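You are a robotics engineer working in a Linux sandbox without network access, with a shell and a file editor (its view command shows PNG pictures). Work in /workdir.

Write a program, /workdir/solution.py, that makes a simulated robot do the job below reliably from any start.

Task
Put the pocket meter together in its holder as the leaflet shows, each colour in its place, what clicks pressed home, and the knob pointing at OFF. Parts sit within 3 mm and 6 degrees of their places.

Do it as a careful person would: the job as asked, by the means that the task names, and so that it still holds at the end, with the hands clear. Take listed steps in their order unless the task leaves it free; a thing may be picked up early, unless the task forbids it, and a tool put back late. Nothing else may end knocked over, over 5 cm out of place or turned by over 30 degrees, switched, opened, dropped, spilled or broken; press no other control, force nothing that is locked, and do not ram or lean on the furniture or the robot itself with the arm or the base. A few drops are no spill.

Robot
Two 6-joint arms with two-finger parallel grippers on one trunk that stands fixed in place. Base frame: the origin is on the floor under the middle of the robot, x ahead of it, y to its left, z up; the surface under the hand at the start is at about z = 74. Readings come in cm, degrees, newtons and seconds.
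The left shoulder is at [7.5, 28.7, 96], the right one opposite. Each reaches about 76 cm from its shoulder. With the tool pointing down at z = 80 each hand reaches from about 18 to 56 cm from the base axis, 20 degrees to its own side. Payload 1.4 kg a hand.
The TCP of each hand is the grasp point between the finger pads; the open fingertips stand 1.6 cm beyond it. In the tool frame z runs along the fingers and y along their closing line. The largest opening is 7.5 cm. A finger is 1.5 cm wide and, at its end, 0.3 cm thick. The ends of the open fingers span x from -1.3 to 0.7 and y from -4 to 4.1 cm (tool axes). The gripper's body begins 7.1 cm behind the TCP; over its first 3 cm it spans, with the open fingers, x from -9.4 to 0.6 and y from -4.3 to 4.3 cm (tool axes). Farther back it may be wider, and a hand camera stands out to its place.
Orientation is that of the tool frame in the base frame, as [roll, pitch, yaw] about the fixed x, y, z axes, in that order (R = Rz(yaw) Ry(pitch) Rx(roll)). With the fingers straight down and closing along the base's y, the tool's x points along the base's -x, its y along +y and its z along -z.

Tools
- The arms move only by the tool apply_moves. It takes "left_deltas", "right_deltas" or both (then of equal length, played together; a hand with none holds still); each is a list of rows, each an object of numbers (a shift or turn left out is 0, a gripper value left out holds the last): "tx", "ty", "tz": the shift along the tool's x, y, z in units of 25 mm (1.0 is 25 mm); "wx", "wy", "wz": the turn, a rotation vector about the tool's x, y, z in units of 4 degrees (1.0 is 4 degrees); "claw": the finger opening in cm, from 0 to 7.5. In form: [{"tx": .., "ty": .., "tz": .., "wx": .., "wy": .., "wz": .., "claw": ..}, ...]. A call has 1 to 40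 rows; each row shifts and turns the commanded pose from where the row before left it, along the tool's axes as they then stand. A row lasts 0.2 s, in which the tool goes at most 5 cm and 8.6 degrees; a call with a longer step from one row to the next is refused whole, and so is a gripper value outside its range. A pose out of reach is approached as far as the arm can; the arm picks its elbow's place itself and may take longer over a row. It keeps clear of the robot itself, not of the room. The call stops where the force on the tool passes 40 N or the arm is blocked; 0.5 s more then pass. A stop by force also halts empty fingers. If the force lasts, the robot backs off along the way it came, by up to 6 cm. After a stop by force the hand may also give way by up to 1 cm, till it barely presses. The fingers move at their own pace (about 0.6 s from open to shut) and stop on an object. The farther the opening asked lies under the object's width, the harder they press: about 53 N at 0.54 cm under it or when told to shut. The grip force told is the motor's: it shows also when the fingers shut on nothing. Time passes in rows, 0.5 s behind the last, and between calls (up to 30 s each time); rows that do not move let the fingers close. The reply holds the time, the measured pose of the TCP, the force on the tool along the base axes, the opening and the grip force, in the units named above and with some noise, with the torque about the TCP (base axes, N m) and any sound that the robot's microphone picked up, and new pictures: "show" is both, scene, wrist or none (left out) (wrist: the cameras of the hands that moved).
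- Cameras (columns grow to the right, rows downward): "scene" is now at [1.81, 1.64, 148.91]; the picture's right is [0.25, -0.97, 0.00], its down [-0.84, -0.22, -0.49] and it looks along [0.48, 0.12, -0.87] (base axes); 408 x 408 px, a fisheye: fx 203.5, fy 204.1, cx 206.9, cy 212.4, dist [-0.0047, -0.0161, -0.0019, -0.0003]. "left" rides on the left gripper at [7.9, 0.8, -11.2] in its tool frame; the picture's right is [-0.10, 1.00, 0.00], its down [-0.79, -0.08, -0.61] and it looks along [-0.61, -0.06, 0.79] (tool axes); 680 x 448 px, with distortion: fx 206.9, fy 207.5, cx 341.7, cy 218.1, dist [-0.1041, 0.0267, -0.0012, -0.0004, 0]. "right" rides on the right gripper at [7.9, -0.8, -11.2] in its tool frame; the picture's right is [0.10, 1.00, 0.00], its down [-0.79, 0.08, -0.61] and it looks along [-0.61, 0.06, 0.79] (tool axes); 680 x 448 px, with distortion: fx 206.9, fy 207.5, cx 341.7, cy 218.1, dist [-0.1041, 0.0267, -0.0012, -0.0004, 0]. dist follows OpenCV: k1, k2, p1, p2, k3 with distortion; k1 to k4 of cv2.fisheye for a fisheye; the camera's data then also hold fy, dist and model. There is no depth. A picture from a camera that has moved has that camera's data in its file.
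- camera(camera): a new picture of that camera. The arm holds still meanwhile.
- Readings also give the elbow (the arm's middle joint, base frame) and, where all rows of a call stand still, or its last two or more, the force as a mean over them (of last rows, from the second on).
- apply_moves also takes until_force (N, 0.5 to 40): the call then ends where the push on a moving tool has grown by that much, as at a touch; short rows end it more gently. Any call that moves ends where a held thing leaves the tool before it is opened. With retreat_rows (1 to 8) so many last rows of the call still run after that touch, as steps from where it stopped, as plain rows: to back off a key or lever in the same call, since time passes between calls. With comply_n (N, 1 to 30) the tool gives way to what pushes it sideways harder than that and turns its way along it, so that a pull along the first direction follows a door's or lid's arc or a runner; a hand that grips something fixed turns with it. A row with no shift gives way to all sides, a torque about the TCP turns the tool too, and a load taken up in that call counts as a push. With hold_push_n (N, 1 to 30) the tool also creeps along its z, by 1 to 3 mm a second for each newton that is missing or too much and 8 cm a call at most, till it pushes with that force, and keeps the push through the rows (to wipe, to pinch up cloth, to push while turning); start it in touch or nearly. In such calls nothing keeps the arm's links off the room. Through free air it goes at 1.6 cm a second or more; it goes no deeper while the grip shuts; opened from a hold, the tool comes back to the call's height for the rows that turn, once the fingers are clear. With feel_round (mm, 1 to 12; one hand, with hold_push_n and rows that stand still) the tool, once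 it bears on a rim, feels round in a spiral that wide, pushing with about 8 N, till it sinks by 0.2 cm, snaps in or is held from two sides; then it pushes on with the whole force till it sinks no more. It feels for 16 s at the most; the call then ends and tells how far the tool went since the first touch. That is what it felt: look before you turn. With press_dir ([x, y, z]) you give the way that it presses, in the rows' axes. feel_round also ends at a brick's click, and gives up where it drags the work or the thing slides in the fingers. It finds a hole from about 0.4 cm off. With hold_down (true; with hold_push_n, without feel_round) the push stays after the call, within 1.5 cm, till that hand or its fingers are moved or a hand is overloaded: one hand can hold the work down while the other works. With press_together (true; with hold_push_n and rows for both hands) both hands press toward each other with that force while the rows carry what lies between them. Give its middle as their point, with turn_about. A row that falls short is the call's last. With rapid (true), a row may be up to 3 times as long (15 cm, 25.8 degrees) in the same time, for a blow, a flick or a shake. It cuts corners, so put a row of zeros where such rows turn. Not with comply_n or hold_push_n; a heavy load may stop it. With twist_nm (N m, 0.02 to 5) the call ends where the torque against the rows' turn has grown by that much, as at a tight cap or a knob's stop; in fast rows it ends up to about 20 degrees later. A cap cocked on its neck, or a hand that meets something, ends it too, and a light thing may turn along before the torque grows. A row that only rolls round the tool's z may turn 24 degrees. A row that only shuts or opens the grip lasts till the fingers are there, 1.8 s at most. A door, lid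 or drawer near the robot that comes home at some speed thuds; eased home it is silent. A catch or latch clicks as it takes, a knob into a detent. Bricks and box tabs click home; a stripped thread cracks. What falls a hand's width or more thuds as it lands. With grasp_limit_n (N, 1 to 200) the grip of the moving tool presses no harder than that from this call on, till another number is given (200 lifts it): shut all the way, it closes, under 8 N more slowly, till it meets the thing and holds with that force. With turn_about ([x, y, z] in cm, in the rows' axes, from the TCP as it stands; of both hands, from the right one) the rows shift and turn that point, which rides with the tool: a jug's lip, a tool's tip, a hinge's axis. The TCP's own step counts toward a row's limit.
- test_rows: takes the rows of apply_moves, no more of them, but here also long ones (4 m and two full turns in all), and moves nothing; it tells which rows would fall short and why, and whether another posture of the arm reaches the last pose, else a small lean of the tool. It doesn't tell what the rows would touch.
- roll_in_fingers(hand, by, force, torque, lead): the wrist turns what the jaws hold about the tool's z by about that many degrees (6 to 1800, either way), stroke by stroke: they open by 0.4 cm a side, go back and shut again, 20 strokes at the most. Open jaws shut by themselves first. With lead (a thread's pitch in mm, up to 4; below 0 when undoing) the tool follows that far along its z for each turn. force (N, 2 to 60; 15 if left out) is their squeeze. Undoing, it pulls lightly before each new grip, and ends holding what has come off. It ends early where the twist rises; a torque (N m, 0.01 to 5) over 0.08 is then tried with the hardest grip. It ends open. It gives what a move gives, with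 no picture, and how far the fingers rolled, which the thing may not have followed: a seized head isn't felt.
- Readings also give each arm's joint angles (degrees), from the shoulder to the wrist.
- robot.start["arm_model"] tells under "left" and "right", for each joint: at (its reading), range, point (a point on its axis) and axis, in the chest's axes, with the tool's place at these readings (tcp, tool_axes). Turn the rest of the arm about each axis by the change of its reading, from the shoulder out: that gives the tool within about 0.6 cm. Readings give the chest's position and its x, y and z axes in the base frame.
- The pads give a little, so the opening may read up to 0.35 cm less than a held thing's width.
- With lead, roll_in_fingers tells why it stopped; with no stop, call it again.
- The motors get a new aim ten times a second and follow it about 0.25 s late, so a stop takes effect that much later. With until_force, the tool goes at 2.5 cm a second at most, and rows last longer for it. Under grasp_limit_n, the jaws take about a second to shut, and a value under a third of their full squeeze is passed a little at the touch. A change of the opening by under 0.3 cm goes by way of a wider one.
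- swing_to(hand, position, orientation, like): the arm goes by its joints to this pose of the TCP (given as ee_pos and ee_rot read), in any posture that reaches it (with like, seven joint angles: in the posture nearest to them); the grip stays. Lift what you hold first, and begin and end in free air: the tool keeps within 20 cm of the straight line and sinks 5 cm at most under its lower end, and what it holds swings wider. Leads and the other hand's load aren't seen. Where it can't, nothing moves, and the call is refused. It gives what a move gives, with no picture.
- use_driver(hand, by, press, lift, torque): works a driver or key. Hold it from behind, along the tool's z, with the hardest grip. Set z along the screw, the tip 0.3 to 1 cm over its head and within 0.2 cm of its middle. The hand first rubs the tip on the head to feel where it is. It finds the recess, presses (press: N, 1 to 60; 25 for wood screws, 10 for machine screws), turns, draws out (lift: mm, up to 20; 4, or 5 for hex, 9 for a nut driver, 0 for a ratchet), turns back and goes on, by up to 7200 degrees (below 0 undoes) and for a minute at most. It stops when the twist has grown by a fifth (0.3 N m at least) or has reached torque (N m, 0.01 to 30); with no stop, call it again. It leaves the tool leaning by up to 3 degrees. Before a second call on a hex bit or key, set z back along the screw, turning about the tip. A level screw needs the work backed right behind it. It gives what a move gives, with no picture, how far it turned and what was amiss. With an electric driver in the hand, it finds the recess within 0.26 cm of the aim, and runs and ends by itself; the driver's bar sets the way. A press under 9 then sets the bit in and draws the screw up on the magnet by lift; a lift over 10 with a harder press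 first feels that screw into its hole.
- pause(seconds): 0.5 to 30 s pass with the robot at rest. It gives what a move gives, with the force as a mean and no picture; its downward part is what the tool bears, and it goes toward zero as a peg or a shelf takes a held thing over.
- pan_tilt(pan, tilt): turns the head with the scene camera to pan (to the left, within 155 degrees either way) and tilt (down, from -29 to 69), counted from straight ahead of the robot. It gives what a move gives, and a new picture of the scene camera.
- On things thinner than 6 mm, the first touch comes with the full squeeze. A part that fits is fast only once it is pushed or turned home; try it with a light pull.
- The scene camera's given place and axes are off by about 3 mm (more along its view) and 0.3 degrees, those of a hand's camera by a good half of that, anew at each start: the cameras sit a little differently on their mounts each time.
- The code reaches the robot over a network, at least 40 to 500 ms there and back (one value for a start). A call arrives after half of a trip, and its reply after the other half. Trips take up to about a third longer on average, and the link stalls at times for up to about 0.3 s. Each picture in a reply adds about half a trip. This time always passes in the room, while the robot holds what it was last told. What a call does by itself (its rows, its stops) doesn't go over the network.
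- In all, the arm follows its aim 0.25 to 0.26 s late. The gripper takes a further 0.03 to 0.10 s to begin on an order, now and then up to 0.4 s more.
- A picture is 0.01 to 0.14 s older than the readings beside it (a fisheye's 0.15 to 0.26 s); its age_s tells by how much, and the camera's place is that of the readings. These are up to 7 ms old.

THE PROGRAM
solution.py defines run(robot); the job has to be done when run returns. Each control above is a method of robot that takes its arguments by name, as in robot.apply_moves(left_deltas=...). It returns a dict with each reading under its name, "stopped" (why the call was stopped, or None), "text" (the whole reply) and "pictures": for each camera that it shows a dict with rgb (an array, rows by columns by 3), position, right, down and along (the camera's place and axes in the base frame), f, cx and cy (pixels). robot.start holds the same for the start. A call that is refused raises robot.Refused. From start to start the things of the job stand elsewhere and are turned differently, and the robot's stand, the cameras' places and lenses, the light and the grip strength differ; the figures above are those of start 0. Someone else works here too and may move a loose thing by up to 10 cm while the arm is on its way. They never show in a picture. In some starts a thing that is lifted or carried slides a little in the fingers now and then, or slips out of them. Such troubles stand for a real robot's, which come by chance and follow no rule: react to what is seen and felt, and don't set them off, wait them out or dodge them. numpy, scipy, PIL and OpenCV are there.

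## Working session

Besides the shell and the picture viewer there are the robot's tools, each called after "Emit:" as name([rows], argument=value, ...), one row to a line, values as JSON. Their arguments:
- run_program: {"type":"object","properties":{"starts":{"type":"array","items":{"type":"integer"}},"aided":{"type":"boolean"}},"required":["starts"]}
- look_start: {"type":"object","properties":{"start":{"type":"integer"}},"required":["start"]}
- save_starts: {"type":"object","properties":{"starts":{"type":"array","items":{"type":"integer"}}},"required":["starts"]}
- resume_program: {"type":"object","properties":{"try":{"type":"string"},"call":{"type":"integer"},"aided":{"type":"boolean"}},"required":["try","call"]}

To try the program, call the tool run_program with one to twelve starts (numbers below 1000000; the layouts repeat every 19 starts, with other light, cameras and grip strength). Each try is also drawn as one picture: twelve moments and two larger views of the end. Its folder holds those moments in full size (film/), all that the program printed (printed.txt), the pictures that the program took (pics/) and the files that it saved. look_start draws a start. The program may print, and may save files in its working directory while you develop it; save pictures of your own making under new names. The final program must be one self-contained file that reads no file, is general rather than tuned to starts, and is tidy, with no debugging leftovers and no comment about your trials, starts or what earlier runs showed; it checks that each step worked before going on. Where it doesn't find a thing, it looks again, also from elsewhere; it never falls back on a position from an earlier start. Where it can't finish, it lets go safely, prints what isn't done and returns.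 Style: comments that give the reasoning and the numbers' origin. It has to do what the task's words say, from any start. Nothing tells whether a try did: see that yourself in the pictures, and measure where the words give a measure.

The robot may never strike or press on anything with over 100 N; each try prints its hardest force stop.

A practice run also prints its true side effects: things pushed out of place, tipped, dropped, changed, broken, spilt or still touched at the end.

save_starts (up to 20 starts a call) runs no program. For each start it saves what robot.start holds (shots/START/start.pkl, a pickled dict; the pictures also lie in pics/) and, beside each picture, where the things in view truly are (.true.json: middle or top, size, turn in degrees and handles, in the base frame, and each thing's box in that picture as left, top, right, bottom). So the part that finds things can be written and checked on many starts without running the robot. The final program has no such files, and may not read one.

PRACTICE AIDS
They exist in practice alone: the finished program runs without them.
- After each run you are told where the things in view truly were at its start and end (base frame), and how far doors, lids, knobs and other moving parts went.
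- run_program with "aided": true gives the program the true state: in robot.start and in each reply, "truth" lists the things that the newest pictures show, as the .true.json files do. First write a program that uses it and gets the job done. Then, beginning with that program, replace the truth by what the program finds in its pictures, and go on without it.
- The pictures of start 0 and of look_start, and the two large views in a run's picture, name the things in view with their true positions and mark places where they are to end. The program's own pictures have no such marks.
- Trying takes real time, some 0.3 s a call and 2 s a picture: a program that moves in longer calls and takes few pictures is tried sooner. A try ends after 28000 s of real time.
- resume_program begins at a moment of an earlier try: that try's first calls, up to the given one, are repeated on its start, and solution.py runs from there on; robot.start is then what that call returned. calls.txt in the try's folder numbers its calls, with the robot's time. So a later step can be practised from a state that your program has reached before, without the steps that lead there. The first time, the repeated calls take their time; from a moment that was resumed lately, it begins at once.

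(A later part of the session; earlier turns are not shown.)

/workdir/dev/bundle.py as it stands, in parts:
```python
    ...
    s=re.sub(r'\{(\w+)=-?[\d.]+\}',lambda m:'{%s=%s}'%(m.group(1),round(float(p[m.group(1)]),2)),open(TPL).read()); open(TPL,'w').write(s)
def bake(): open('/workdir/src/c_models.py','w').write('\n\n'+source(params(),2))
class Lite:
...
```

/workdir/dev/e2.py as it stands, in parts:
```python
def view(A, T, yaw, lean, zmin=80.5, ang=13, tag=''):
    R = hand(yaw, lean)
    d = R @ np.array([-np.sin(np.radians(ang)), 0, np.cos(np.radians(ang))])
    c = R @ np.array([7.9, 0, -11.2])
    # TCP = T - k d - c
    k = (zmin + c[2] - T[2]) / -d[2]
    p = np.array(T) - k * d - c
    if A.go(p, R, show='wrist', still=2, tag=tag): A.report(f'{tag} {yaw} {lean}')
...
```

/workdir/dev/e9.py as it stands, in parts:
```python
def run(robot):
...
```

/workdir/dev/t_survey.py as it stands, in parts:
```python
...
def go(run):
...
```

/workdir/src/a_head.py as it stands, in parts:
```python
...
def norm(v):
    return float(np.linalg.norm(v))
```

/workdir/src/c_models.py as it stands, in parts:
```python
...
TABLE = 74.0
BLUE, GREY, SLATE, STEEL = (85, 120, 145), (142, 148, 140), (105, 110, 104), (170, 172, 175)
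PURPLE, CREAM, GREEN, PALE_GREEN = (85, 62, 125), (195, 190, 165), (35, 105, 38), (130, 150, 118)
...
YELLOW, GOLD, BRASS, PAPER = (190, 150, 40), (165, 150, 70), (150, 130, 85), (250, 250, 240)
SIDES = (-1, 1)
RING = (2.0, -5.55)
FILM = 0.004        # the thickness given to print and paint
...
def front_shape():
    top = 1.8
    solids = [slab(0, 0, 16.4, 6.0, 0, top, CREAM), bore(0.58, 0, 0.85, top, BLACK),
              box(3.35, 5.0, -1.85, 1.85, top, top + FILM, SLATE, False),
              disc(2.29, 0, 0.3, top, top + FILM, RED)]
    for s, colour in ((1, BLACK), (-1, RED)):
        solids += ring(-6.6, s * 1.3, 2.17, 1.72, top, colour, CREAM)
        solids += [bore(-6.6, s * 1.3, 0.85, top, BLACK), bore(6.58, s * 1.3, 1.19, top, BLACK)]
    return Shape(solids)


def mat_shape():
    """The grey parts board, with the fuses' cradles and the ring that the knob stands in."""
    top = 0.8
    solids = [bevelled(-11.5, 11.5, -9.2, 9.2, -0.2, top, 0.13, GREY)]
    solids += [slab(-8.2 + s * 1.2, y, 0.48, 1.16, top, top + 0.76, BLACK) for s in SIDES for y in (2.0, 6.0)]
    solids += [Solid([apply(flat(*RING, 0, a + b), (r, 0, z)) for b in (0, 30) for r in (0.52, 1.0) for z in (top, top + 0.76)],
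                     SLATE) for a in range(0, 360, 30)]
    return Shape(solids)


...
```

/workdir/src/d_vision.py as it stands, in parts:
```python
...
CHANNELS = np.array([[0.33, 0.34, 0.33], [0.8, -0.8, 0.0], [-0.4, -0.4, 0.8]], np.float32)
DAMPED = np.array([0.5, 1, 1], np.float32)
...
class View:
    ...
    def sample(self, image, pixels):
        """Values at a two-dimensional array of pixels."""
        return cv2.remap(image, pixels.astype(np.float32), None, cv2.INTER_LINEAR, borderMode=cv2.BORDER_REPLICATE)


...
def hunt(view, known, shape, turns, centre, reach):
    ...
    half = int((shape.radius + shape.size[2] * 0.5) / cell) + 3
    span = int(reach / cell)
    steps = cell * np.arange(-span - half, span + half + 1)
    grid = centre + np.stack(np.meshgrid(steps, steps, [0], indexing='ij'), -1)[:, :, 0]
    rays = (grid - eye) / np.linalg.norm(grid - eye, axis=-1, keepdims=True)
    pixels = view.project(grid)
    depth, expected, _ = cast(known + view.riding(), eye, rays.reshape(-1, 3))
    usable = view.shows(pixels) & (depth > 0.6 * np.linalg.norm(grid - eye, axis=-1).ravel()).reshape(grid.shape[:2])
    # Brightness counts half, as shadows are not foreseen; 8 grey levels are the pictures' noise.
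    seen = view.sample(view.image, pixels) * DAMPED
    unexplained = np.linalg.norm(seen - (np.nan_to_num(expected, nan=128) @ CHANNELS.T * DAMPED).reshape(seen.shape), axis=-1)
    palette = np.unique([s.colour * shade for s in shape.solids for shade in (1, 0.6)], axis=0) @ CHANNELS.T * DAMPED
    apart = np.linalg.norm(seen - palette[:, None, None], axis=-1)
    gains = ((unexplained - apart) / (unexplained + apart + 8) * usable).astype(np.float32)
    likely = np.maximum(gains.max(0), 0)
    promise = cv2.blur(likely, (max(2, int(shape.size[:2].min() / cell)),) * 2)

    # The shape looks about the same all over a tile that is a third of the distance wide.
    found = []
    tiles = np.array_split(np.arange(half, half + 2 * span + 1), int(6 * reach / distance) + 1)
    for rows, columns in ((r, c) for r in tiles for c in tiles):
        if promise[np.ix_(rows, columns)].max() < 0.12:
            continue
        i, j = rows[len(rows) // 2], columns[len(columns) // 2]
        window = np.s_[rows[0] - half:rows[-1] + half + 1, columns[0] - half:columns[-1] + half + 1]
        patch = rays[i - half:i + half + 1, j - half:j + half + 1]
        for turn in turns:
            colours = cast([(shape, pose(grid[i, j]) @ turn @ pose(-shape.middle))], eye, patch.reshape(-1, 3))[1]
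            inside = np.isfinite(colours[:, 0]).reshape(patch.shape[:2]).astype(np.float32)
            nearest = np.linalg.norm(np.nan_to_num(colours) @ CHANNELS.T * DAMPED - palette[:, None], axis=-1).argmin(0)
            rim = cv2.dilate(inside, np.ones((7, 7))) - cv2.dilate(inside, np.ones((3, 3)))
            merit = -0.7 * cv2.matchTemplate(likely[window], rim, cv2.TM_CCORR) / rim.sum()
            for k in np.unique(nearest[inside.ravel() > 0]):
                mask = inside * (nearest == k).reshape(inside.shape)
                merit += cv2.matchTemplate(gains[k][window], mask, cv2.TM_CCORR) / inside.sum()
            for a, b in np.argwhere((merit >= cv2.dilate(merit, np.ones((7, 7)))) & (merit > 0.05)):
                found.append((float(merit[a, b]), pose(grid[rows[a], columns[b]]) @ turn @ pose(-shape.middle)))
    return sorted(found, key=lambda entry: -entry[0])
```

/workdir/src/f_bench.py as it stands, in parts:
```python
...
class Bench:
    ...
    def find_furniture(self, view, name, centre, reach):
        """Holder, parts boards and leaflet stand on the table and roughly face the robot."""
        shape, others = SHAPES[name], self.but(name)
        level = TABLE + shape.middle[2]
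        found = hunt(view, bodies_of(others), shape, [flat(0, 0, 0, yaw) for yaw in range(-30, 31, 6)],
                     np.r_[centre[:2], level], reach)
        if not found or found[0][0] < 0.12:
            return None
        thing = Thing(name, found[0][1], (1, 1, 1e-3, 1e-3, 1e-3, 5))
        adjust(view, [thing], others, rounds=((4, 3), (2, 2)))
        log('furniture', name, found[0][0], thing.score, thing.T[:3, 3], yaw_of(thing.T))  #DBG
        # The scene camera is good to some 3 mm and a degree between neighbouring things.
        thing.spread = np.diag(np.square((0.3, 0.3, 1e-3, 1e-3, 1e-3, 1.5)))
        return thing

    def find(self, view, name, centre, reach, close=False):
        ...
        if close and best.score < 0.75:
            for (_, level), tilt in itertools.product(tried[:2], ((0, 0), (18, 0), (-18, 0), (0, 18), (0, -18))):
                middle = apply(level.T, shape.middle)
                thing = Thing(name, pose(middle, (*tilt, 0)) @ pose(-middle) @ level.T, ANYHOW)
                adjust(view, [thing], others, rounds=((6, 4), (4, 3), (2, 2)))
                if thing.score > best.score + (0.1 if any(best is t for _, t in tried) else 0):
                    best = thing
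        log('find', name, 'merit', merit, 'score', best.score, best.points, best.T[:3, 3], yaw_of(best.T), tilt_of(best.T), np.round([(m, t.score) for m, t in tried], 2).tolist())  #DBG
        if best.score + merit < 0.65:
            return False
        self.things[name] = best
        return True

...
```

```bash
cd /workdir && python - <<'EOF'
s=open('src/c_models.py').read()
a=s.index("BLUE, GREY"); b=s.index("SIDES = (-1, 1)")
s=s[:a]+'''BLUE, GREY, SLATE, STEEL = (100, 124, 138), (144, 146, 142), (105, 110, 104), (165, 167, 170)
PURPLE, CREAM, GREEN, PALE_GREEN = (76, 63, 110), (200, 195, 177), (50, 118, 52), (168, 186, 158)
BLACK, WHITE, RED, ORANGE = (48, 49, 49), (222, 220, 216), (175, 50, 44), (213, 138, 58)
YELLOW, GOLD, BRASS, PAPER = (202, 160, 52), (170, 160, 85), (160, 145, 100), (250, 250, 240)
'''+s[b:]
s=s.replace("top + FILM, SLATE, False)","top + FILM, BLACK, False)").replace("                     SLATE) for a in range(0, 360, 30)]","                     BLACK) for a in range(0, 360, 30)]")
open('src/c_models.py','w').write(s)
s=open('src/d_vision.py').read()
s=s.replace("    likely = np.maximum(gains.max(0), 0)\n    promise = cv2.blur(likely, ","    promise = cv2.blur(np.maximum(gains.max(0), 0), ")
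a=s.index("            rim = cv2.dilate(inside"); b=s.index("            for a, b in np.argwhere")
s=s[:a]+'''            masks = {k: inside * (nearest == k).reshape(inside.shape) for k in np.unique(nearest[inside.ravel() > 0])}
            # Each colour should gain where the shape has it, and lose just outside the outline.
            outside = 1 - cv2.dilate(inside, np.ones((3, 3)))
            rims = {k: cv2.blur(mask, (7, 7)) * outside for k, mask in masks.items()}
            rim_size = sum(rim.sum() for rim in rims.values())
            merit = sum(cv2.matchTemplate(gains[k][window], masks[k] / inside.sum() - 0.6 * rims[k] / rim_size, cv2.TM_CCORR)
                        for k in masks)
'''+s[b:]
s=s.replace("(merit > 0.05)","(merit > 0.2)")
open('src/d_vision.py','w').write(s)
s=open('src/f_bench.py').read()
s=s.replace("if not found or found[0][0] < 0.12:","if not found:").replace("best.score + merit < 0.65","best.score + merit < 0.9")
open('src/f_bench.py','w').write(s)
EOF
python dev/t_survey.py 012_start96
```

```text
mount left [  7.898   0.77  -11.167] 0.86
mount right [  7.889  -0.743 -11.318] 0.86
furniture holder 0.67 0.82 [44.268  3.163 74.   ] 0.08
furniture mat 0.8 0.77 [ 38.826 -12.496  74.   ] -5.98
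furniture tray 0.58 0.65 [36.592 19.596 74.   ] -17.35
furniture leaflet 0.41 0.78 [73.03  -1.732 74.   ] 11.4
furn 1.5707371234893799 [ 0.768  0.163  0.     0.    -0.     0.076]
look right doubt 31.62 score 0.83 off [ 0.771  0.346  0.046 -0.953 -1.306  1.924] {}
find battery merit 0.61 score 0.9 171 [48.768 -7.87  74.799] 159.03 0.01 [[0.61, 0.9], [0.46, 0.53], [0.39, 0.25], [0.37, 0.27]]
find rotor merit 0.75 score 0.95 110 [37.227 -8.031 74.802] 0.42 0.05 [[0.75, 0.95]]
find knob merit 0.44 score 0.96 82 [ 33.356 -17.874  74.801] 44.54 0.06 [[0.44, 0.96], [0.42, 0.85], [0.4, 0.6], [0.39, 0.58], [0.39, 0.94]]
find display nothing
find orange fuse merit 0.57 score 0.68 54 [31.314 -5.619 75.549] -0.53 0.0 [[0.57, 0.68], [0.54, 0.63]]
find white fuse merit 0.39 score 0.73 56 [30.935 -9.606 75.549] -4.67 0.0 [[0.41, 0.7], [0.39, 0.73], [0.35, 0.57], [0.31, 0.4], [0.29, 0.44]]
find black collar merit 0.81 score 0.97 61 [ 38.165 -13.952  74.8  ] -0.99 0.01 [[0.81, 0.97]]
find red collar nothing
find black button merit 0.42 score 0.24 27 [ 53.712 -26.124  74.   ] -0.35 0.01 [[0.43, 0.19], [0.43, 0.2], [0.43, 0.18], [0.42, 0.24], [0.4, 0.23]]
find white button merit 0.47 score 0.93 43 [ 41.417 -14.491  74.8  ] -0.01 0.02 [[0.52, 0.4], [0.47, 0.93], [0.31, 0.67]]
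  time 1.69 10.51
look right doubt 5.59 score 0.87 off [ 0.027 -0.238 -0.045  0.18  -0.068 -0.386] {}
find display nothing
find red collar merit 0.67 score 0.92 79 [ 28.815 -16.115  74.8  ] -3.34 0.03 [[0.67, 0.92]]
find black button merit 0.64 score 0.91 46 [ 27.209 -19.271  74.8  ] 0.22 0.03 [[0.64, 0.91], [0.56, 0.27], [0.55, 0.16], [0.54, 0.28], [0.52, 0.29]]
  time 1.16 1.98
look right doubt 3.93 score 0.84 off [-0.04  -0.139  0.036  0.146  0.365 -0.129] {}
find display nothing
  time 1.27 1.27
look right doubt 3.5 score 0.81 off [-0.02   0.055 -0.011  0.025  0.017  0.075] {'tray': (0.58, 93)}
find display nothing
  time 1.35 1.49
look left doubt 30.7 score 0.85 off [ 0.687  0.345 -0.135  1.05  -0.309 -1.102] {}
find board merit 0.53 score 0.81 479 [35.104 15.144 75.797] -17.15 0.07 [[0.53, 0.81], [0.41, 0.27], [0.39, 0.27], [0.36, 0.37]]
find front shell merit 0.82 score 0.96 275 [37.672 23.439 74.807] -17.08 0.15 [[0.82, 0.96], [0.72, 0.53], [0.62, 0.5], [0.61, 0.7], [0.58, 0.4]]
  time 1.9 5.38
look left doubt 5.01 score 0.9 off [ 0.005  0.128  0.023 -0.231  0.122  0.052] {}
  time 0.84 0.0
RESULT 012_start96 ['display MISSING', 'orange fuse [-0.05  0.05 -0.04  0.    0.03  3.62]']
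```

```bash
cd /workdir && python - <<'EOF'
s=open('src/d_vision.py').read()
a=s.index("    # Brightness counts half"); b=s.index("    palette = np.unique")
s=s[:a]+'''    # Shade and glare are what the surroundings have in common. Brightness still counts only half.
    seen, expected = view.sample(view.rgb, pixels), np.nan_to_num(expected, nan=128).reshape(grid.shape)
    light = np.where(usable[..., None], 100 * seen / (expected + 1), 100 + 50 * (-1) ** np.arange(len(grid))[:, None])
    seen = seen * 100 / cv2.medianBlur(light.clip(55, 160).astype(np.uint8), 4 * half + 1) @ CHANNELS.T * DAMPED
    unexplained = np.linalg.norm(seen - expected @ CHANNELS.T * DAMPED, axis=-1)
'''+s[b:]
s=s.replace("    gains = ((unexplained - apart) / (unexplained + apart + 8) * usable).astype(np.float32)","    gains = ((unexplained - apart) / (unexplained + apart + 6) * usable).astype(np.float32)     # 6: the grain")
open('src/d_vision.py','w').write(s)
EOF
python -m cProfile -s tottime dev/t_survey.py 012_start96 2>&1 | grep -E "display|RESULT|time|<string>|src/|method|ncalls" | head -40
```

```text
   Ordered by: internal time
   ncalls  tottime  percall  cumtime  percall filename:lineno(function)
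       66    0.183    0.003    0.183    0.003 {method 'decode' of 'ImagingDecoder' objects}
    72/69    0.141    0.002    0.150    0.002 {built-in method _imp.create_dynamic}
     7185    0.103    0.000    0.103    0.000 {method 'reduce' of 'numpy.ufunc' objects}
      404    0.097    0.000    0.097    0.000 {built-in method marshal.loads}
     1062    0.056    0.000    0.056    0.000 {method 'read' of '_io.BufferedReader' objects}
       73    0.046    0.001    0.046    0.001 {built-in method builtins.compile}
    95804    0.037    0.000    0.038    0.000 {built-in method builtins.isinstance}
    42324    0.032    0.000    0.041    0.000 {built-in method numpy.array}
    72396    0.028    0.000    0.028    0.000 {method 'append' of 'list' objects}
    72/46    0.028    0.000    0.466    0.010 {built-in method _imp.exec_dynamic}
      798    0.027    0.000    0.027    0.000 {built-in method _io.open_code}
     2223    0.026    0.000    0.026    0.000 {built-in method posix.stat}
  659/621    0.026    0.000    0.119    0.000 {built-in method builtins.__build_class__}
      246    0.022    0.000    0.023    0.000 {built-in method builtins.eval}
74290/72865    0.022    0.000    0.023    0.000 {built-in method builtins.len}
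    425/1    0.016    0.000    3.484    3.484 {built-in method builtins.exec}
     2313    0.014    0.000    0.014    0.000 {method 'nonzero' of 'numpy.ndarray' objects}
     1600    0.013    0.000    0.013    0.000 {method 'sub' of 're.Pattern' objects}
      977    0.013    0.000    0.013    0.000 {method 'findall' of 're.Pattern' objects}
    17370    0.013    0.000    0.014    0.000 {built-in method builtins.getattr}
       55    0.011    0.000    0.011    0.000 {built-in method posix.listdir}
     2641    0.011    0.000    0.011    0.000 {built-in method numpy.asarray}
2939/2508    0.010    0.000    0.030    0.000 {built-in method __new__ of type object at 0x7f17879d9c40}
     2225    0.010    0.000    0.010    0.000 {method 'argmax' of 'numpy.ndarray' objects}
     9703    0.009    0.000    0.010    0.000 {method 'join' of 'str' objects}
       11    0.008    0.001    0.008    0.001 {method 'copy' of 'ImagingCore' objects}
    20007    0.008    0.000    0.008    0.000 {method 'strip' of 'str' objects}
       58    0.007    0.000    0.007    0.000 {built-in method numpy._core._multiarray_umath.c_einsum}
    17091    0.007    0.000    0.007    0.000 {method 'startswith' of 'str' objects}
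       44    0.007    0.000    0.007    0.000 {method 'argmin' of 'numpy.ndarray' objects}
    14269    0.007    0.000    0.007    0.000 {method 'rstrip' of 'str' objects}
8221/7490    0.006    0.000    0.409    0.000 {built-in method builtins.hasattr}
      800    0.006    0.000    0.006    0.000 {method '__exit__' of '_io._IOBase' objects}
    12238    0.006    0.000    0.006    0.000 {method 'get' of 'dict' objects}
       92    0.006    0.000    0.366    0.004 {built-in method builtins.sum}
       87    0.006    0.000    0.006    0.000 {built-in method scipy.ndimage._nd_image.correlate1d}
     7240    0.005    0.000    0.005    0.000 {method 'replace' of 'str' objects}
      147    0.005    0.000    0.005    0.000 {method 'argsort' of 'numpy.ndarray' objects}
```

```bash
cd /workdir && export OMP_NUM_THREADS=1 OPENBLAS_NUM_THREADS=1; python - <<'EOF' 2>&1 | grep -vE "^(look|mount)" | cut -c1-170 | tail -48
import cProfile,pstats
exec(open('/workdir/dev/t_survey.py').read().split("if __name__")[0])
cv2.setNumThreads(1)
cProfile.run("go('012_start96')",'/tmp/p'); pstats.Stats('/tmp/p').sort_stats('tottime').print_stats(12)
EOF
```

```text
furniture holder 0.71 0.82 [44.268  3.163 74.   ] 0.08
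Traceback (most recent call last):
  File "<stdin>", line 4, in <module>
  File "<string>", line 1, in <module>
  File "<string>", line 12, in go
  File "/workdir/src/f_bench.py", line 57, in find_furniture
    shape, others = SHAPES[name], self.but(name)
                                  ~~~~~~~~^^^^^^
  File "/workdir/src/f_bench.py", line 53, in but
    return [thing for name, thing in self.things.items() if name not in names and not thing.missed]
                                                                                      ^^^^^^^^^^^^
AttributeError: 'NoneType' object has no attribute 'missed'
```

```bash
cd /workdir && python - <<'EOF'
s=open('src/d_vision.py').read()
a=s.index("    # Shade and glare are"); b=s.index("    unexplained = np")
s=s[:a]+'''    seen, expected = view.sample(view.rgb, pixels), np.nan_to_num(expected, nan=128).reshape(grid.shape)
    if shape.radius < 4:
        # Shade and glare are what a small thing's surroundings have in common; hidden spots vote both ways.
        light = np.where(usable[..., None], 100 * seen / (expected + 1), 100 + 50 * (-1) ** np.arange(len(grid))[:, None])
        seen = seen * 100 / cv2.medianBlur(light.clip(55, 160).astype(np.uint8), 4 * half + 1)
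    seen = seen @ CHANNELS.T * DAMPED
'''+s[b:]
open('src/d_vision.py','w').write(s)
EOF
export OMP_NUM_THREADS=1 OPENBLAS_NUM_THREADS=1; python - <<'EOF' 2>&1 | grep -vE "^(look|mount)" | cut -c1-170 | tail -48
import cProfile,pstats
exec(open('/workdir/dev/t_survey.py').read().split("if __name__")[0])
cv2.setNumThreads(1)
cProfile.run("go('012_start96')",'/tmp/p'); pstats.Stats('/tmp/p').sort_stats('tottime').print_stats(12)
EOF
```

```text
furniture mat 0.84 0.77 [ 38.826 -12.496  74.   ] -5.98
furniture tray 0.6 0.65 [36.592 19.596 74.   ] -17.35
furniture leaflet 0.43 0.78 [73.03  -1.732 74.   ] 11.4
furn 1.5111660957336426 [ 0.768  0.163  0.     0.    -0.     0.076]
find battery merit 0.66 score 0.9 171 [48.768 -7.87  74.799] 159.03 0.01 [[0.66, 0.9], [0.5, 0.52], [0.42, 0.25], [0.4, 0.27], [0.33, 0.23]]
find rotor merit 0.85 score 0.95 110 [37.227 -8.031 74.802] 0.42 0.05 [[0.85, 0.95]]
find knob merit 0.48 score 0.96 82 [ 33.356 -17.874  74.801] 44.54 0.06 [[0.48, 0.96], [0.46, 0.85], [0.44, 0.6], [0.43, 0.58], [0.43, 0.94]]
find display nothing
find orange fuse merit 0.56 score 0.68 54 [31.314 -5.619 75.549] -0.53 0.0 [[0.56, 0.68], [0.52, 0.63]]
find white fuse merit 0.4 score 0.73 56 [30.935 -9.606 75.549] -4.67 0.0 [[0.43, 0.7], [0.4, 0.73], [0.33, 0.45], [0.28, 0.4], [0.27, 0.44]]
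find black collar merit 0.87 score 0.97 61 [ 38.165 -13.952  74.8  ] -0.99 0.01 [[0.87, 0.97]]
find red collar nothing
find black button merit 0.48 score 0.27 30 [ 47.38  -26.113  74.   ] -0.23 0.0 [[0.49, 0.24], [0.48, 0.27], [0.47, 0.18], [0.46, 0.24], [0.45, 0.22]]
find white button merit 0.58 score 0.93 43 [ 41.417 -14.491  74.8  ] -0.01 0.02 [[0.58, 0.93], [0.49, 0.4]]
  time 1.68 10.86
find display merit 0.22 score 0.82 96 [ 46.602 -17.739  74.802] -4.88 0.01 [[0.22, 0.82], [0.21, 0.7]]
find red collar merit 0.82 score 0.92 79 [ 28.815 -16.115  74.8  ] -3.34 0.03 [[0.82, 0.92]]
find black button merit 0.67 score 0.91 46 [ 27.209 -19.271  74.8  ] 0.22 0.03 [[0.67, 0.91], [0.59, 0.17], [0.59, 0.26], [0.56, 0.24], [0.56, 0.25]]
  time 0.93 2.69
  time 1.2 0.0
  time 1.2 0.0
find board merit 0.54 score 0.81 478 [35.104 15.145 75.797] -17.15 0.07 [[0.54, 0.81], [0.42, 0.27], [0.4, 0.27], [0.37, 0.37]]
find front shell merit 0.85 score 0.96 275 [37.672 23.439 74.806] -17.08 0.15 [[0.85, 0.96], [0.74, 0.53], [0.63, 0.5], [0.62, 0.71], [0.59, 0.4]]
  time 1.64 5.54
  time 0.84 0.0
RESULT 012_start96 ['orange fuse [-0.05  0.05 -0.04  0.    0.03  3.62]']
Mon Dec 21 19:46:39 2026    /tmp/p

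         3617028 function calls (3616447 primitive calls) in 28.528 seconds

   Ordered by: internal time
   List reduced from 756 to 12 due to restriction <12>

   ncalls  tottime  percall  cumtime  percall filename:lineno(function)
     3063    9.261    0.003   13.601    0.004 /workdir/src/b_solids.py:54(cast)
     6170    4.404    0.001    4.404    0.001 {matchTemplate}
   109440    1.996    0.000    1.996    0.000 {method 'reduce' of 'numpy.ufunc' objects}
       23    1.307    0.057   14.283    0.621 /workdir/src/d_vision.py:228(hunt)
    27458    0.585    0.000    0.877    0.000 /workdir/src/a_head.py:25(inv)
   165631    0.442    0.000    0.442    0.000 {method 'nonzero' of 'numpy.ndarray' objects}
     5273    0.426    0.000    0.562    0.000 /workdir/src/d_vision.py:43(bend)
    30312    0.412    0.000    0.435    0.000 /workdir/src/a_head.py:32(apply)
      250    0.326    0.001    0.326    0.001 {undistortPointsIter}
       59    0.310    0.005    9.083    0.154 /workdir/src/d_vision.py:195(adjust)
```

```bash
cd /workdir && wc -l src/*.py dev/*.py && cat src/a_head.py src/b_solids.py
```

```text
    65 src/a_head.py
    78 src/b_solids.py
   154 src/c_models.py
   277 src/d_vision.py
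   240 src/e_arm.py
   146 src/f_bench.py
    92 dev/base.py
    66 dev/bundle.py
   147 dev/c_models_old.py
    30 dev/colours.py
   194 dev/d_vision_old.py
    17 dev/e1.py
    25 dev/e2.py
    16 dev/e3.py
    24 dev/e4.py
    27 dev/e5.py
    49 dev/e6.py
    12 dev/e7.py
    35 dev/e8.py
    24 dev/e9.py
    23 dev/fit004.py
    32 dev/harness.py
     5 dev/kin.py
    72 dev/lib.py
    18 dev/show.py
    35 dev/t_survey.py
    13 dev/th004.py
  1916 total
import itertools

import cv2
import numpy as np
from scipy.linalg import block_diag
from scipy.ndimage import gaussian_filter1d
from scipy.spatial import ConvexHull
from scipy.spatial.transform import Rotation


# ---------------------------------------------------------------- poses (4 x 4; cm and degrees)

def pose(xyz=(0, 0, 0), turn=(0, 0, 0)):
    """A pose from a shift and a rotation vector."""
    T = np.eye(4)
    T[:3, :3] = cv2.Rodrigues(np.radians(np.asarray(turn, float)))[0]
    T[:3, 3] = xyz
    return T


def flat(x, y, z, yaw=0.0):
    return pose((x, y, z), (0, 0, yaw))


def inv(T):
    out = np.eye(4)
    out[:3, :3] = T[:3, :3].T
    out[:3, 3] = -T[:3, :3].T @ T[:3, 3]
    return out


def apply(T, points):
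    return np.asarray(points, float) @ T[:3, :3].T + T[:3, 3]


def rotvec(R):
    return np.degrees(Rotation.from_matrix(R[:3, :3]).as_rotvec())


def gap(T, ref):
    """How T lies from ref: shift and rotation vector, both along the common frame's axes."""
    return np.r_[T[:3, 3] - ref[:3, 3], rotvec(T[:3, :3] @ ref[:3, :3].T)]


def nudge(T, step):
    """The inverse of gap: T shifted, and turned about its own origin."""
    out = pose(T[:3, 3] + step[:3], step[3:])
    out[:3, :3] = out[:3, :3] @ T[:3, :3]
    return out


def yaw_of(T):
    return np.degrees(np.arctan2(T[1, 0] - T[0, 1], T[0, 0] + T[1, 1]))


def tilt_of(T):
    return np.degrees(np.arccos(np.clip(T[2, 2], -1, 1)))


def wrap(angle, period=360.0):
    return (angle + period / 2) % period - period / 2


def norm(v):
    return float(np.linalg.norm(v))


# ---------------------------------------------------------------- shapes made of convex solids

class Solid:
    """The convex hull of some points, with a colour. A solid that is not `traced` only hides and
    backs other things; its own edges are not used for measuring."""

    def __init__(self, points, colour, traced=True):
        self.points = np.asarray(points, float)
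        self.colour = np.asarray(colour, float)
        hull = ConvexHull(self.points)
        self.planes = hull.equations[np.unique(hull.equations.round(5) + 0.0, axis=0, return_index=True)[1]]
        self.middle = (self.points.min(0) + self.points.max(0)) / 2
        self.radius = np.linalg.norm(self.points - self.middle, axis=1).max()
        normals = hull.equations[:, :3]
        self.edges = [np.r_[self.points[face[k - 1]], self.points[face[k - 2]], normals[i], normals[j]]
                      for i, face in enumerate(hull.simplices) for k, j in enumerate(hull.neighbors[i])
                      if traced and j > i and normals[i] @ normals[j] < 0.9995]


def box(x0, x1, y0, y1, z0, z1, colour, traced=True):
    return Solid([(x, y, z) for x in (x0, x1) for y in (y0, y1) for z in (z0, z1)], colour, traced)


def slab(x, y, long, wide, z0, z1, colour, traced=True):
    return box(x - long / 2, x + long / 2, y - wide / 2, y + wide / 2, z0, z1, colour, traced)


def round_(x, y, profile, colour, traced=True, frame=np.eye(4)):
    """A solid of revolution about z from (diameter, height) pairs; 24 sides are round to 0.4 %."""
    a = np.radians(np.arange(0, 360, 15))
    rings = [np.c_[x + 0.503 * d * np.cos(a), y + 0.503 * d * np.sin(a), np.full(24, z)] for d, z in profile]
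    return Solid(apply(frame, np.vstack(rings)), colour, traced)


def disc(x, y, diameter, z0, z1, colour, traced=True, frame=np.eye(4)):
    return round_(x, y, [(diameter, z0), (diameter, z1)], colour, traced, frame)


class Shape:
    def __init__(self, solids):
        self.solids = solids
        self.edges = np.array([e for s in solids for e in s.edges]).reshape(-1, 4, 3)
        self.owner = np.array([i for i, s in enumerate(solids) for _ in s.edges], int)  #DBG
        self.points = np.vstack([s.points for s in solids])
        self.size = np.ptp(self.points, axis=0)
        self.middle = self.points.min(0) + self.size / 2
        self.radius = np.linalg.norm(self.points - self.middle, axis=1).max()
        self.middles = np.array([s.middle for s in solids])
        self.radii = np.array([s.radius for s in solids])


def cast(bodies, eye, rays):
    """Follows unit rays from the eye into (shape, pose) bodies: distance, colour and body hit."""
    depth = np.full(len(rays), np.inf)
    colour = np.full((len(rays), 3), np.nan)
    which = np.full(len(rays), -1)
    for index, (shape, T) in enumerate(bodies):
        origin, local = apply(inv(T), eye), rays @ T[:3, :3]
        towards = shape.middles - origin
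        reach = (towards ** 2).sum(1) - shape.radii ** 2
        near = towards @ local.T > np.where(reach > 0, np.sqrt(np.abs(reach)), -np.inf)[:, None]
        for solid, mask in zip(shape.solids, near):
            ids = np.flatnonzero(mask)
            if not len(ids):
                continue
            slope = solid.planes[:, :3] @ local[ids].T + 1e-12
            t = -(solid.planes[:, :3] @ origin + solid.planes[:, 3])[:, None] / slope
            entries = np.where(slope < 0, t, -np.inf)
            entry = entries.max(0)
            hit = (entry > 0) & (entry < np.where(slope > 0, t, np.inf).min(0)) & (entry < depth[ids])
            ids = ids[hit]
            up = solid.planes[entries[:, hit].argmax(0), :3] @ T[2, :3]
            # The light comes from above: upright faces show at about 0.6 of a level one's value.
            colour[ids] = solid.colour * (0.6 + 0.4 * np.maximum(up, -0.3))[:, None]
            depth[ids], which[ids] = entry[hit], index
    return depth, colour, which
```

```bash
cd /workdir && cat src/c_models.py
```

```text
# ---------------------------------------------------------------- the things
# Sizes are those of the kit, measured in close pictures. Each thing's frame lies in the middle of
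# its underside, with its axes as in the finished meter: x to the display's end, y to the left.

TABLE = 74.0
BLUE, GREY, SLATE, STEEL = (100, 124, 138), (144, 146, 142), (105, 110, 104), (165, 167, 170)
PURPLE, CREAM, GREEN, PALE_GREEN = (76, 63, 110), (200, 195, 177), (50, 118, 52), (168, 186, 158)
BLACK, WHITE, RED, ORANGE = (48, 49, 49), (222, 220, 216), (175, 50, 44), (213, 138, 58)
YELLOW, GOLD, BRASS, PAPER = (202, 160, 52), (170, 160, 85), (160, 145, 100), (250, 250, 240)
SIDES = (-1, 1)
RING = (2.0, -5.55)
FILM = 0.004        # the thickness given to print and paint


def ring(x, y, outer, inner, z, colour, ground):
    return [disc(x, y, outer, z, z + FILM, colour), disc(x, y, inner, z, z + 1.5 * FILM, ground)]


def bore(x, y, diameter, z, colour):
    """A hole, as the dark spot that it makes in the face at z."""
    return disc(x, y, diameter, z, z + 2 * FILM, 0.4 * np.array(colour))


def fence(x0, x1, half, thick, z0, z1, colour):
    """Four walls, given by their outer faces."""
    return [box(x0, x1, s * half, s * (half - thick), z0, z1, colour) for s in SIDES] \
        + [box(x, x + s * thick, -half, half, z0, z1, colour) for x, s in ((x0, 1), (x1, -1))]


def bevelled(x0, x1, y0, y1, z0, z1, bevel, colour):
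    corners = [(x, y, z) for x in ((x0, 1), (x1, -1)) for y in ((y0, 1), (y1, -1)) for z in ((z0, 1), (z1, -1))]
    return Solid([[v + s * bevel * (k != free) for k, (v, s) in enumerate(corner)]
                  for corner in corners for free in range(3)], colour)


def holder_shape():
    """The holder with the back shell in it; its frame lies on the table."""
    plate, floor = 0.5, 0.81
    solids = [slab(0, 0, 18.12, 9.92, 0, plate, STEEL), slab(0, 0, 16.3, 5.9, plate, floor, PURPLE)]
    solids += fence(-8.2, 8.2, 3.0, 0.3, plate, 2.8, PURPLE)
    solids += fence(-7.9, 7.9, 2.7, 0.18, floor, 3.05, PURPLE)
    for s in SIDES:
        solids += [box(x0, x1, s * 3.05, s * 3.74, plate, 1.49, CREAM)
                   for x0, x1 in ((-8.95, -6.24), (-1.2, 1.2), (6.24, 8.95))]
        solids += [box(s * 8.25, s * 8.95, y0, y1, plate, 1.49, CREAM)
                   for y0, y1 in ((-3.05, -1.44), (-0.8, 0.8), (1.44, 3.05))]
        solids += [box(x - 0.51, x + 0.51, s * 1.81, s * 2.6, floor, 2.62, PURPLE) for x in (-7.2, 1.4, 7.2)]
        solids += [box(x - 0.1, x + 0.1, s * 1.41, s * 2.6, floor, 1.49, PURPLE) for x in (-4.52, -1.48)]
        solids += [part for t in SIDES for part in ring(t * 5.24, s * 4.4, 0.77, 0.46, plate, BLACK, STEEL)]
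        solids += [slab(-3.0 + s * 0.62, -2.04, 0.55, 0.45, floor, floor + FILM, CREAM)]
    solids += [slab(-3.0, 0.26, 2.32, 4.02, floor, floor + FILM, CREAM),
               slab(-3.0, 0.26, 2.32 - 0.25, 4.02 - 0.25, floor, floor + 2 * FILM, PURPLE)]
    return Shape(solids)


def board_shape():
    top = 0.16
    solids = [slab(0, 0, 15.33, 4.95, 0, top, GREEN),
              slab(-3.4, 0, 1.16, 0.63, top, 0.34, BLACK),
              round_(0.6, 0, [(0.68, top), (0.68, 1.0), (0.56, 1.11)], SLATE)]
    solids += fence(2.76, 5.63, 2.45, 0.17, top, 0.51, WHITE)
    for k, (outer, inner) in enumerate(((3.03, 2.74), (2.4, 2.13), (1.81, 1.48))):
        solids += ring(0.6, 0, outer, inner, top + k * FILM, GOLD, GREEN)
    for s, colour in ((1, WHITE), (-1, ORANGE)):
        solids += [slab(6.6, s * 1.3, 0.94, 0.94, top, 0.91, BLACK),
                   disc(6.6, s * 1.3, 0.37, 0.91, 1.51, SLATE),
                   slab(-3.39, s * 1.3, 1.42, 1.23, top, top + FILM, colour),
                   disc(-6.58, s * 1.31, 0.56, top, 2.6, YELLOW), bore(-6.58, s * 1.31, 0.31, 2.6, BLACK)]
        for t in SIDES:
            x = -3.39 + t * 1.29
            solids += [slab(x, s * 1.3, 0.6, 0.71, top, 0.56, BRASS),
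                       slab(-3.39 + t * 1.74, s * 1.3, 0.1, 0.59, top, 0.98, BRASS)]
            solids += [slab(x, s * 1.3 + u * 0.44, 0.6, 0.12, top, 1.12, BRASS) for u in SIDES]
    return Shape(solids)


def front_shape():
    top = 1.8
    solids = [slab(0, 0, 16.4, 6.0, 0, top, CREAM), bore(0.58, 0, 0.85, top, BLACK),
              box(3.35, 5.0, -1.85, 1.85, top, top + FILM, BLACK, False),
              disc(2.29, 0, 0.3, top, top + FILM, RED)]
    for s, colour in ((1, BLACK), (-1, RED)):
        solids += ring(-6.6, s * 1.3, 2.17, 1.72, top, colour, CREAM)
        solids += [bore(-6.6, s * 1.3, 0.85, top, BLACK), bore(6.58, s * 1.3, 1.19, top, BLACK)]
    return Shape(solids)


def mat_shape():
    """The grey parts board, with the fuses' cradles and the ring that the knob stands in."""
    top = 0.8
    solids = [bevelled(-11.5, 11.5, -9.2, 9.2, -0.2, top, 0.13, GREY)]
    solids += [slab(-8.2 + s * 1.2, y, 0.48, 1.16, top, top + 0.76, BLACK) for s in SIDES for y in (2.0, 6.0)]
    solids += [Solid([apply(flat(*RING, 0, a + b), (r, 0, z)) for b in (0, 30) for r in (0.52, 1.0) for z in (top, top + 0.76)],
                     BLACK) for a in range(0, 360, 30)]
    return Shape(solids)


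def tray_shape():
    """The black parts board; the circuit board lies on two rails."""
    return Shape([bevelled(-10, 10, -7.6, 7.6, -0.2, 0.8, 0.13, BLACK)]
                 + [slab(s * 4.0, -4.5, 0.8, 4.0, 0.8, 1.8, BLACK, False) for s in SIDES])


def fuse_shape(colour):
    lying = pose((0, 0, 0.31), (0, 90, 0))
    return Shape([disc(0, 0, 0.6, -1.0, 1.0, colour, frame=lying)]
                 + [disc(0, 0, 0.6, s * 1.0, s * 1.6, STEEL, frame=lying) for s in SIDES])


def battery_shape():
    """Its terminals point to -y."""
    return Shape([bevelled(-1.31, 1.31, -1.14, 2.45, 0, 1.68, 0.13, RED),
                  bevelled(-1.31, 1.31, -2.03, -1.14, 0, 1.68, 0.13, BLACK)]
                 + [disc(s * 0.6, 0, 0.58, 2.0, 2.45, STEEL, frame=pose((0, 0, 0.85), (90, 0, 0))) for s in SIDES])


def button_shape(colour):
    return Shape([round_(0, 0, [(1.08, 0), (1.08, 1.21), (0.81, 1.38)], colour)])


def collar_shape(colour):
    return Shape([disc(0, 0, 1.56, 0, 0.98, colour), bore(0, 0, 0.97, 0.98, colour)])


def knob_shape():
    """The arrow points along x."""
    top = 2.18
    return Shape([round_(0, 0, [(0.55, 0), (0.75, 0.12), (0.75, 0.68)], PURPLE), disc(0, 0, 2.88, 0.68, 1.08, PURPLE),
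                  bevelled(-1.4, 1.4, -0.45, 0.45, 0.9, top, 0.17, PURPLE),
                  Solid([(x, y, z) for x, y in ((1.31, 0), (0.29, 0.29), (0.29, -0.29)) for z in (top, top + FILM)], WHITE)])


def finger_shape(side):
    """In the tool's frame with the fingers shut. Sections are (z, x from, x to, y from, y to)."""
    tip, knee, root = (1.5, -0.62, 0.59, 0.0, 0.27), (-1.14, -2.9, 0.57, 0.06, 0.75), (-5.99, -5.49, 0.53, 0.37, 2.81)
    return Shape([Solid([(x, side * y, z) for z, x0, x1, y0, y1 in pair for x in (x0, x1) for y in (y0, y1)], BLACK)
                  for pair in ((tip, knee), (knee, root))])


SHAPES = {
    1: finger_shape(1), -1: finger_shape(-1),
    'palm': Shape([box(-9.4, 0.9, -6.5, 6.5, -12.0, -6.0, BLACK, False)]),
    'table': Shape([box(-60, 60, -80, 80, -3, 0, BLUE, False)]),
    'leaflet': Shape([Solid([(x, s * 21.2, z) for x, z in ((-8.3, 0), (8.3, 0), (0, 26.6)) for s in SIDES], PAPER)]),
    'holder': holder_shape(), 'mat': mat_shape(), 'tray': tray_shape(),
    'battery': battery_shape(), 'board': board_shape(), 'front shell': front_shape(), 'knob': knob_shape(),
    'white fuse': fuse_shape(WHITE), 'orange fuse': fuse_shape(ORANGE),
    'white button': button_shape(WHITE), 'black button': button_shape(BLACK),
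    'black collar': collar_shape(BLACK), 'red collar': collar_shape(RED),
    'rotor': Shape([disc(0, 0, 3.17, 0, 0.36, YELLOW), disc(0, 0, 1.55, 0.36, 1.32, YELLOW), bore(0, 0, 0.97, 1.32, YELLOW)]),
    'display': Shape([slab(0, 0, 2.4, 4.4, 0, 1.16, CREAM), slab(0, 0, 2.26, 4.3, 1.16, 1.39, PALE_GREEN)]),
}
```

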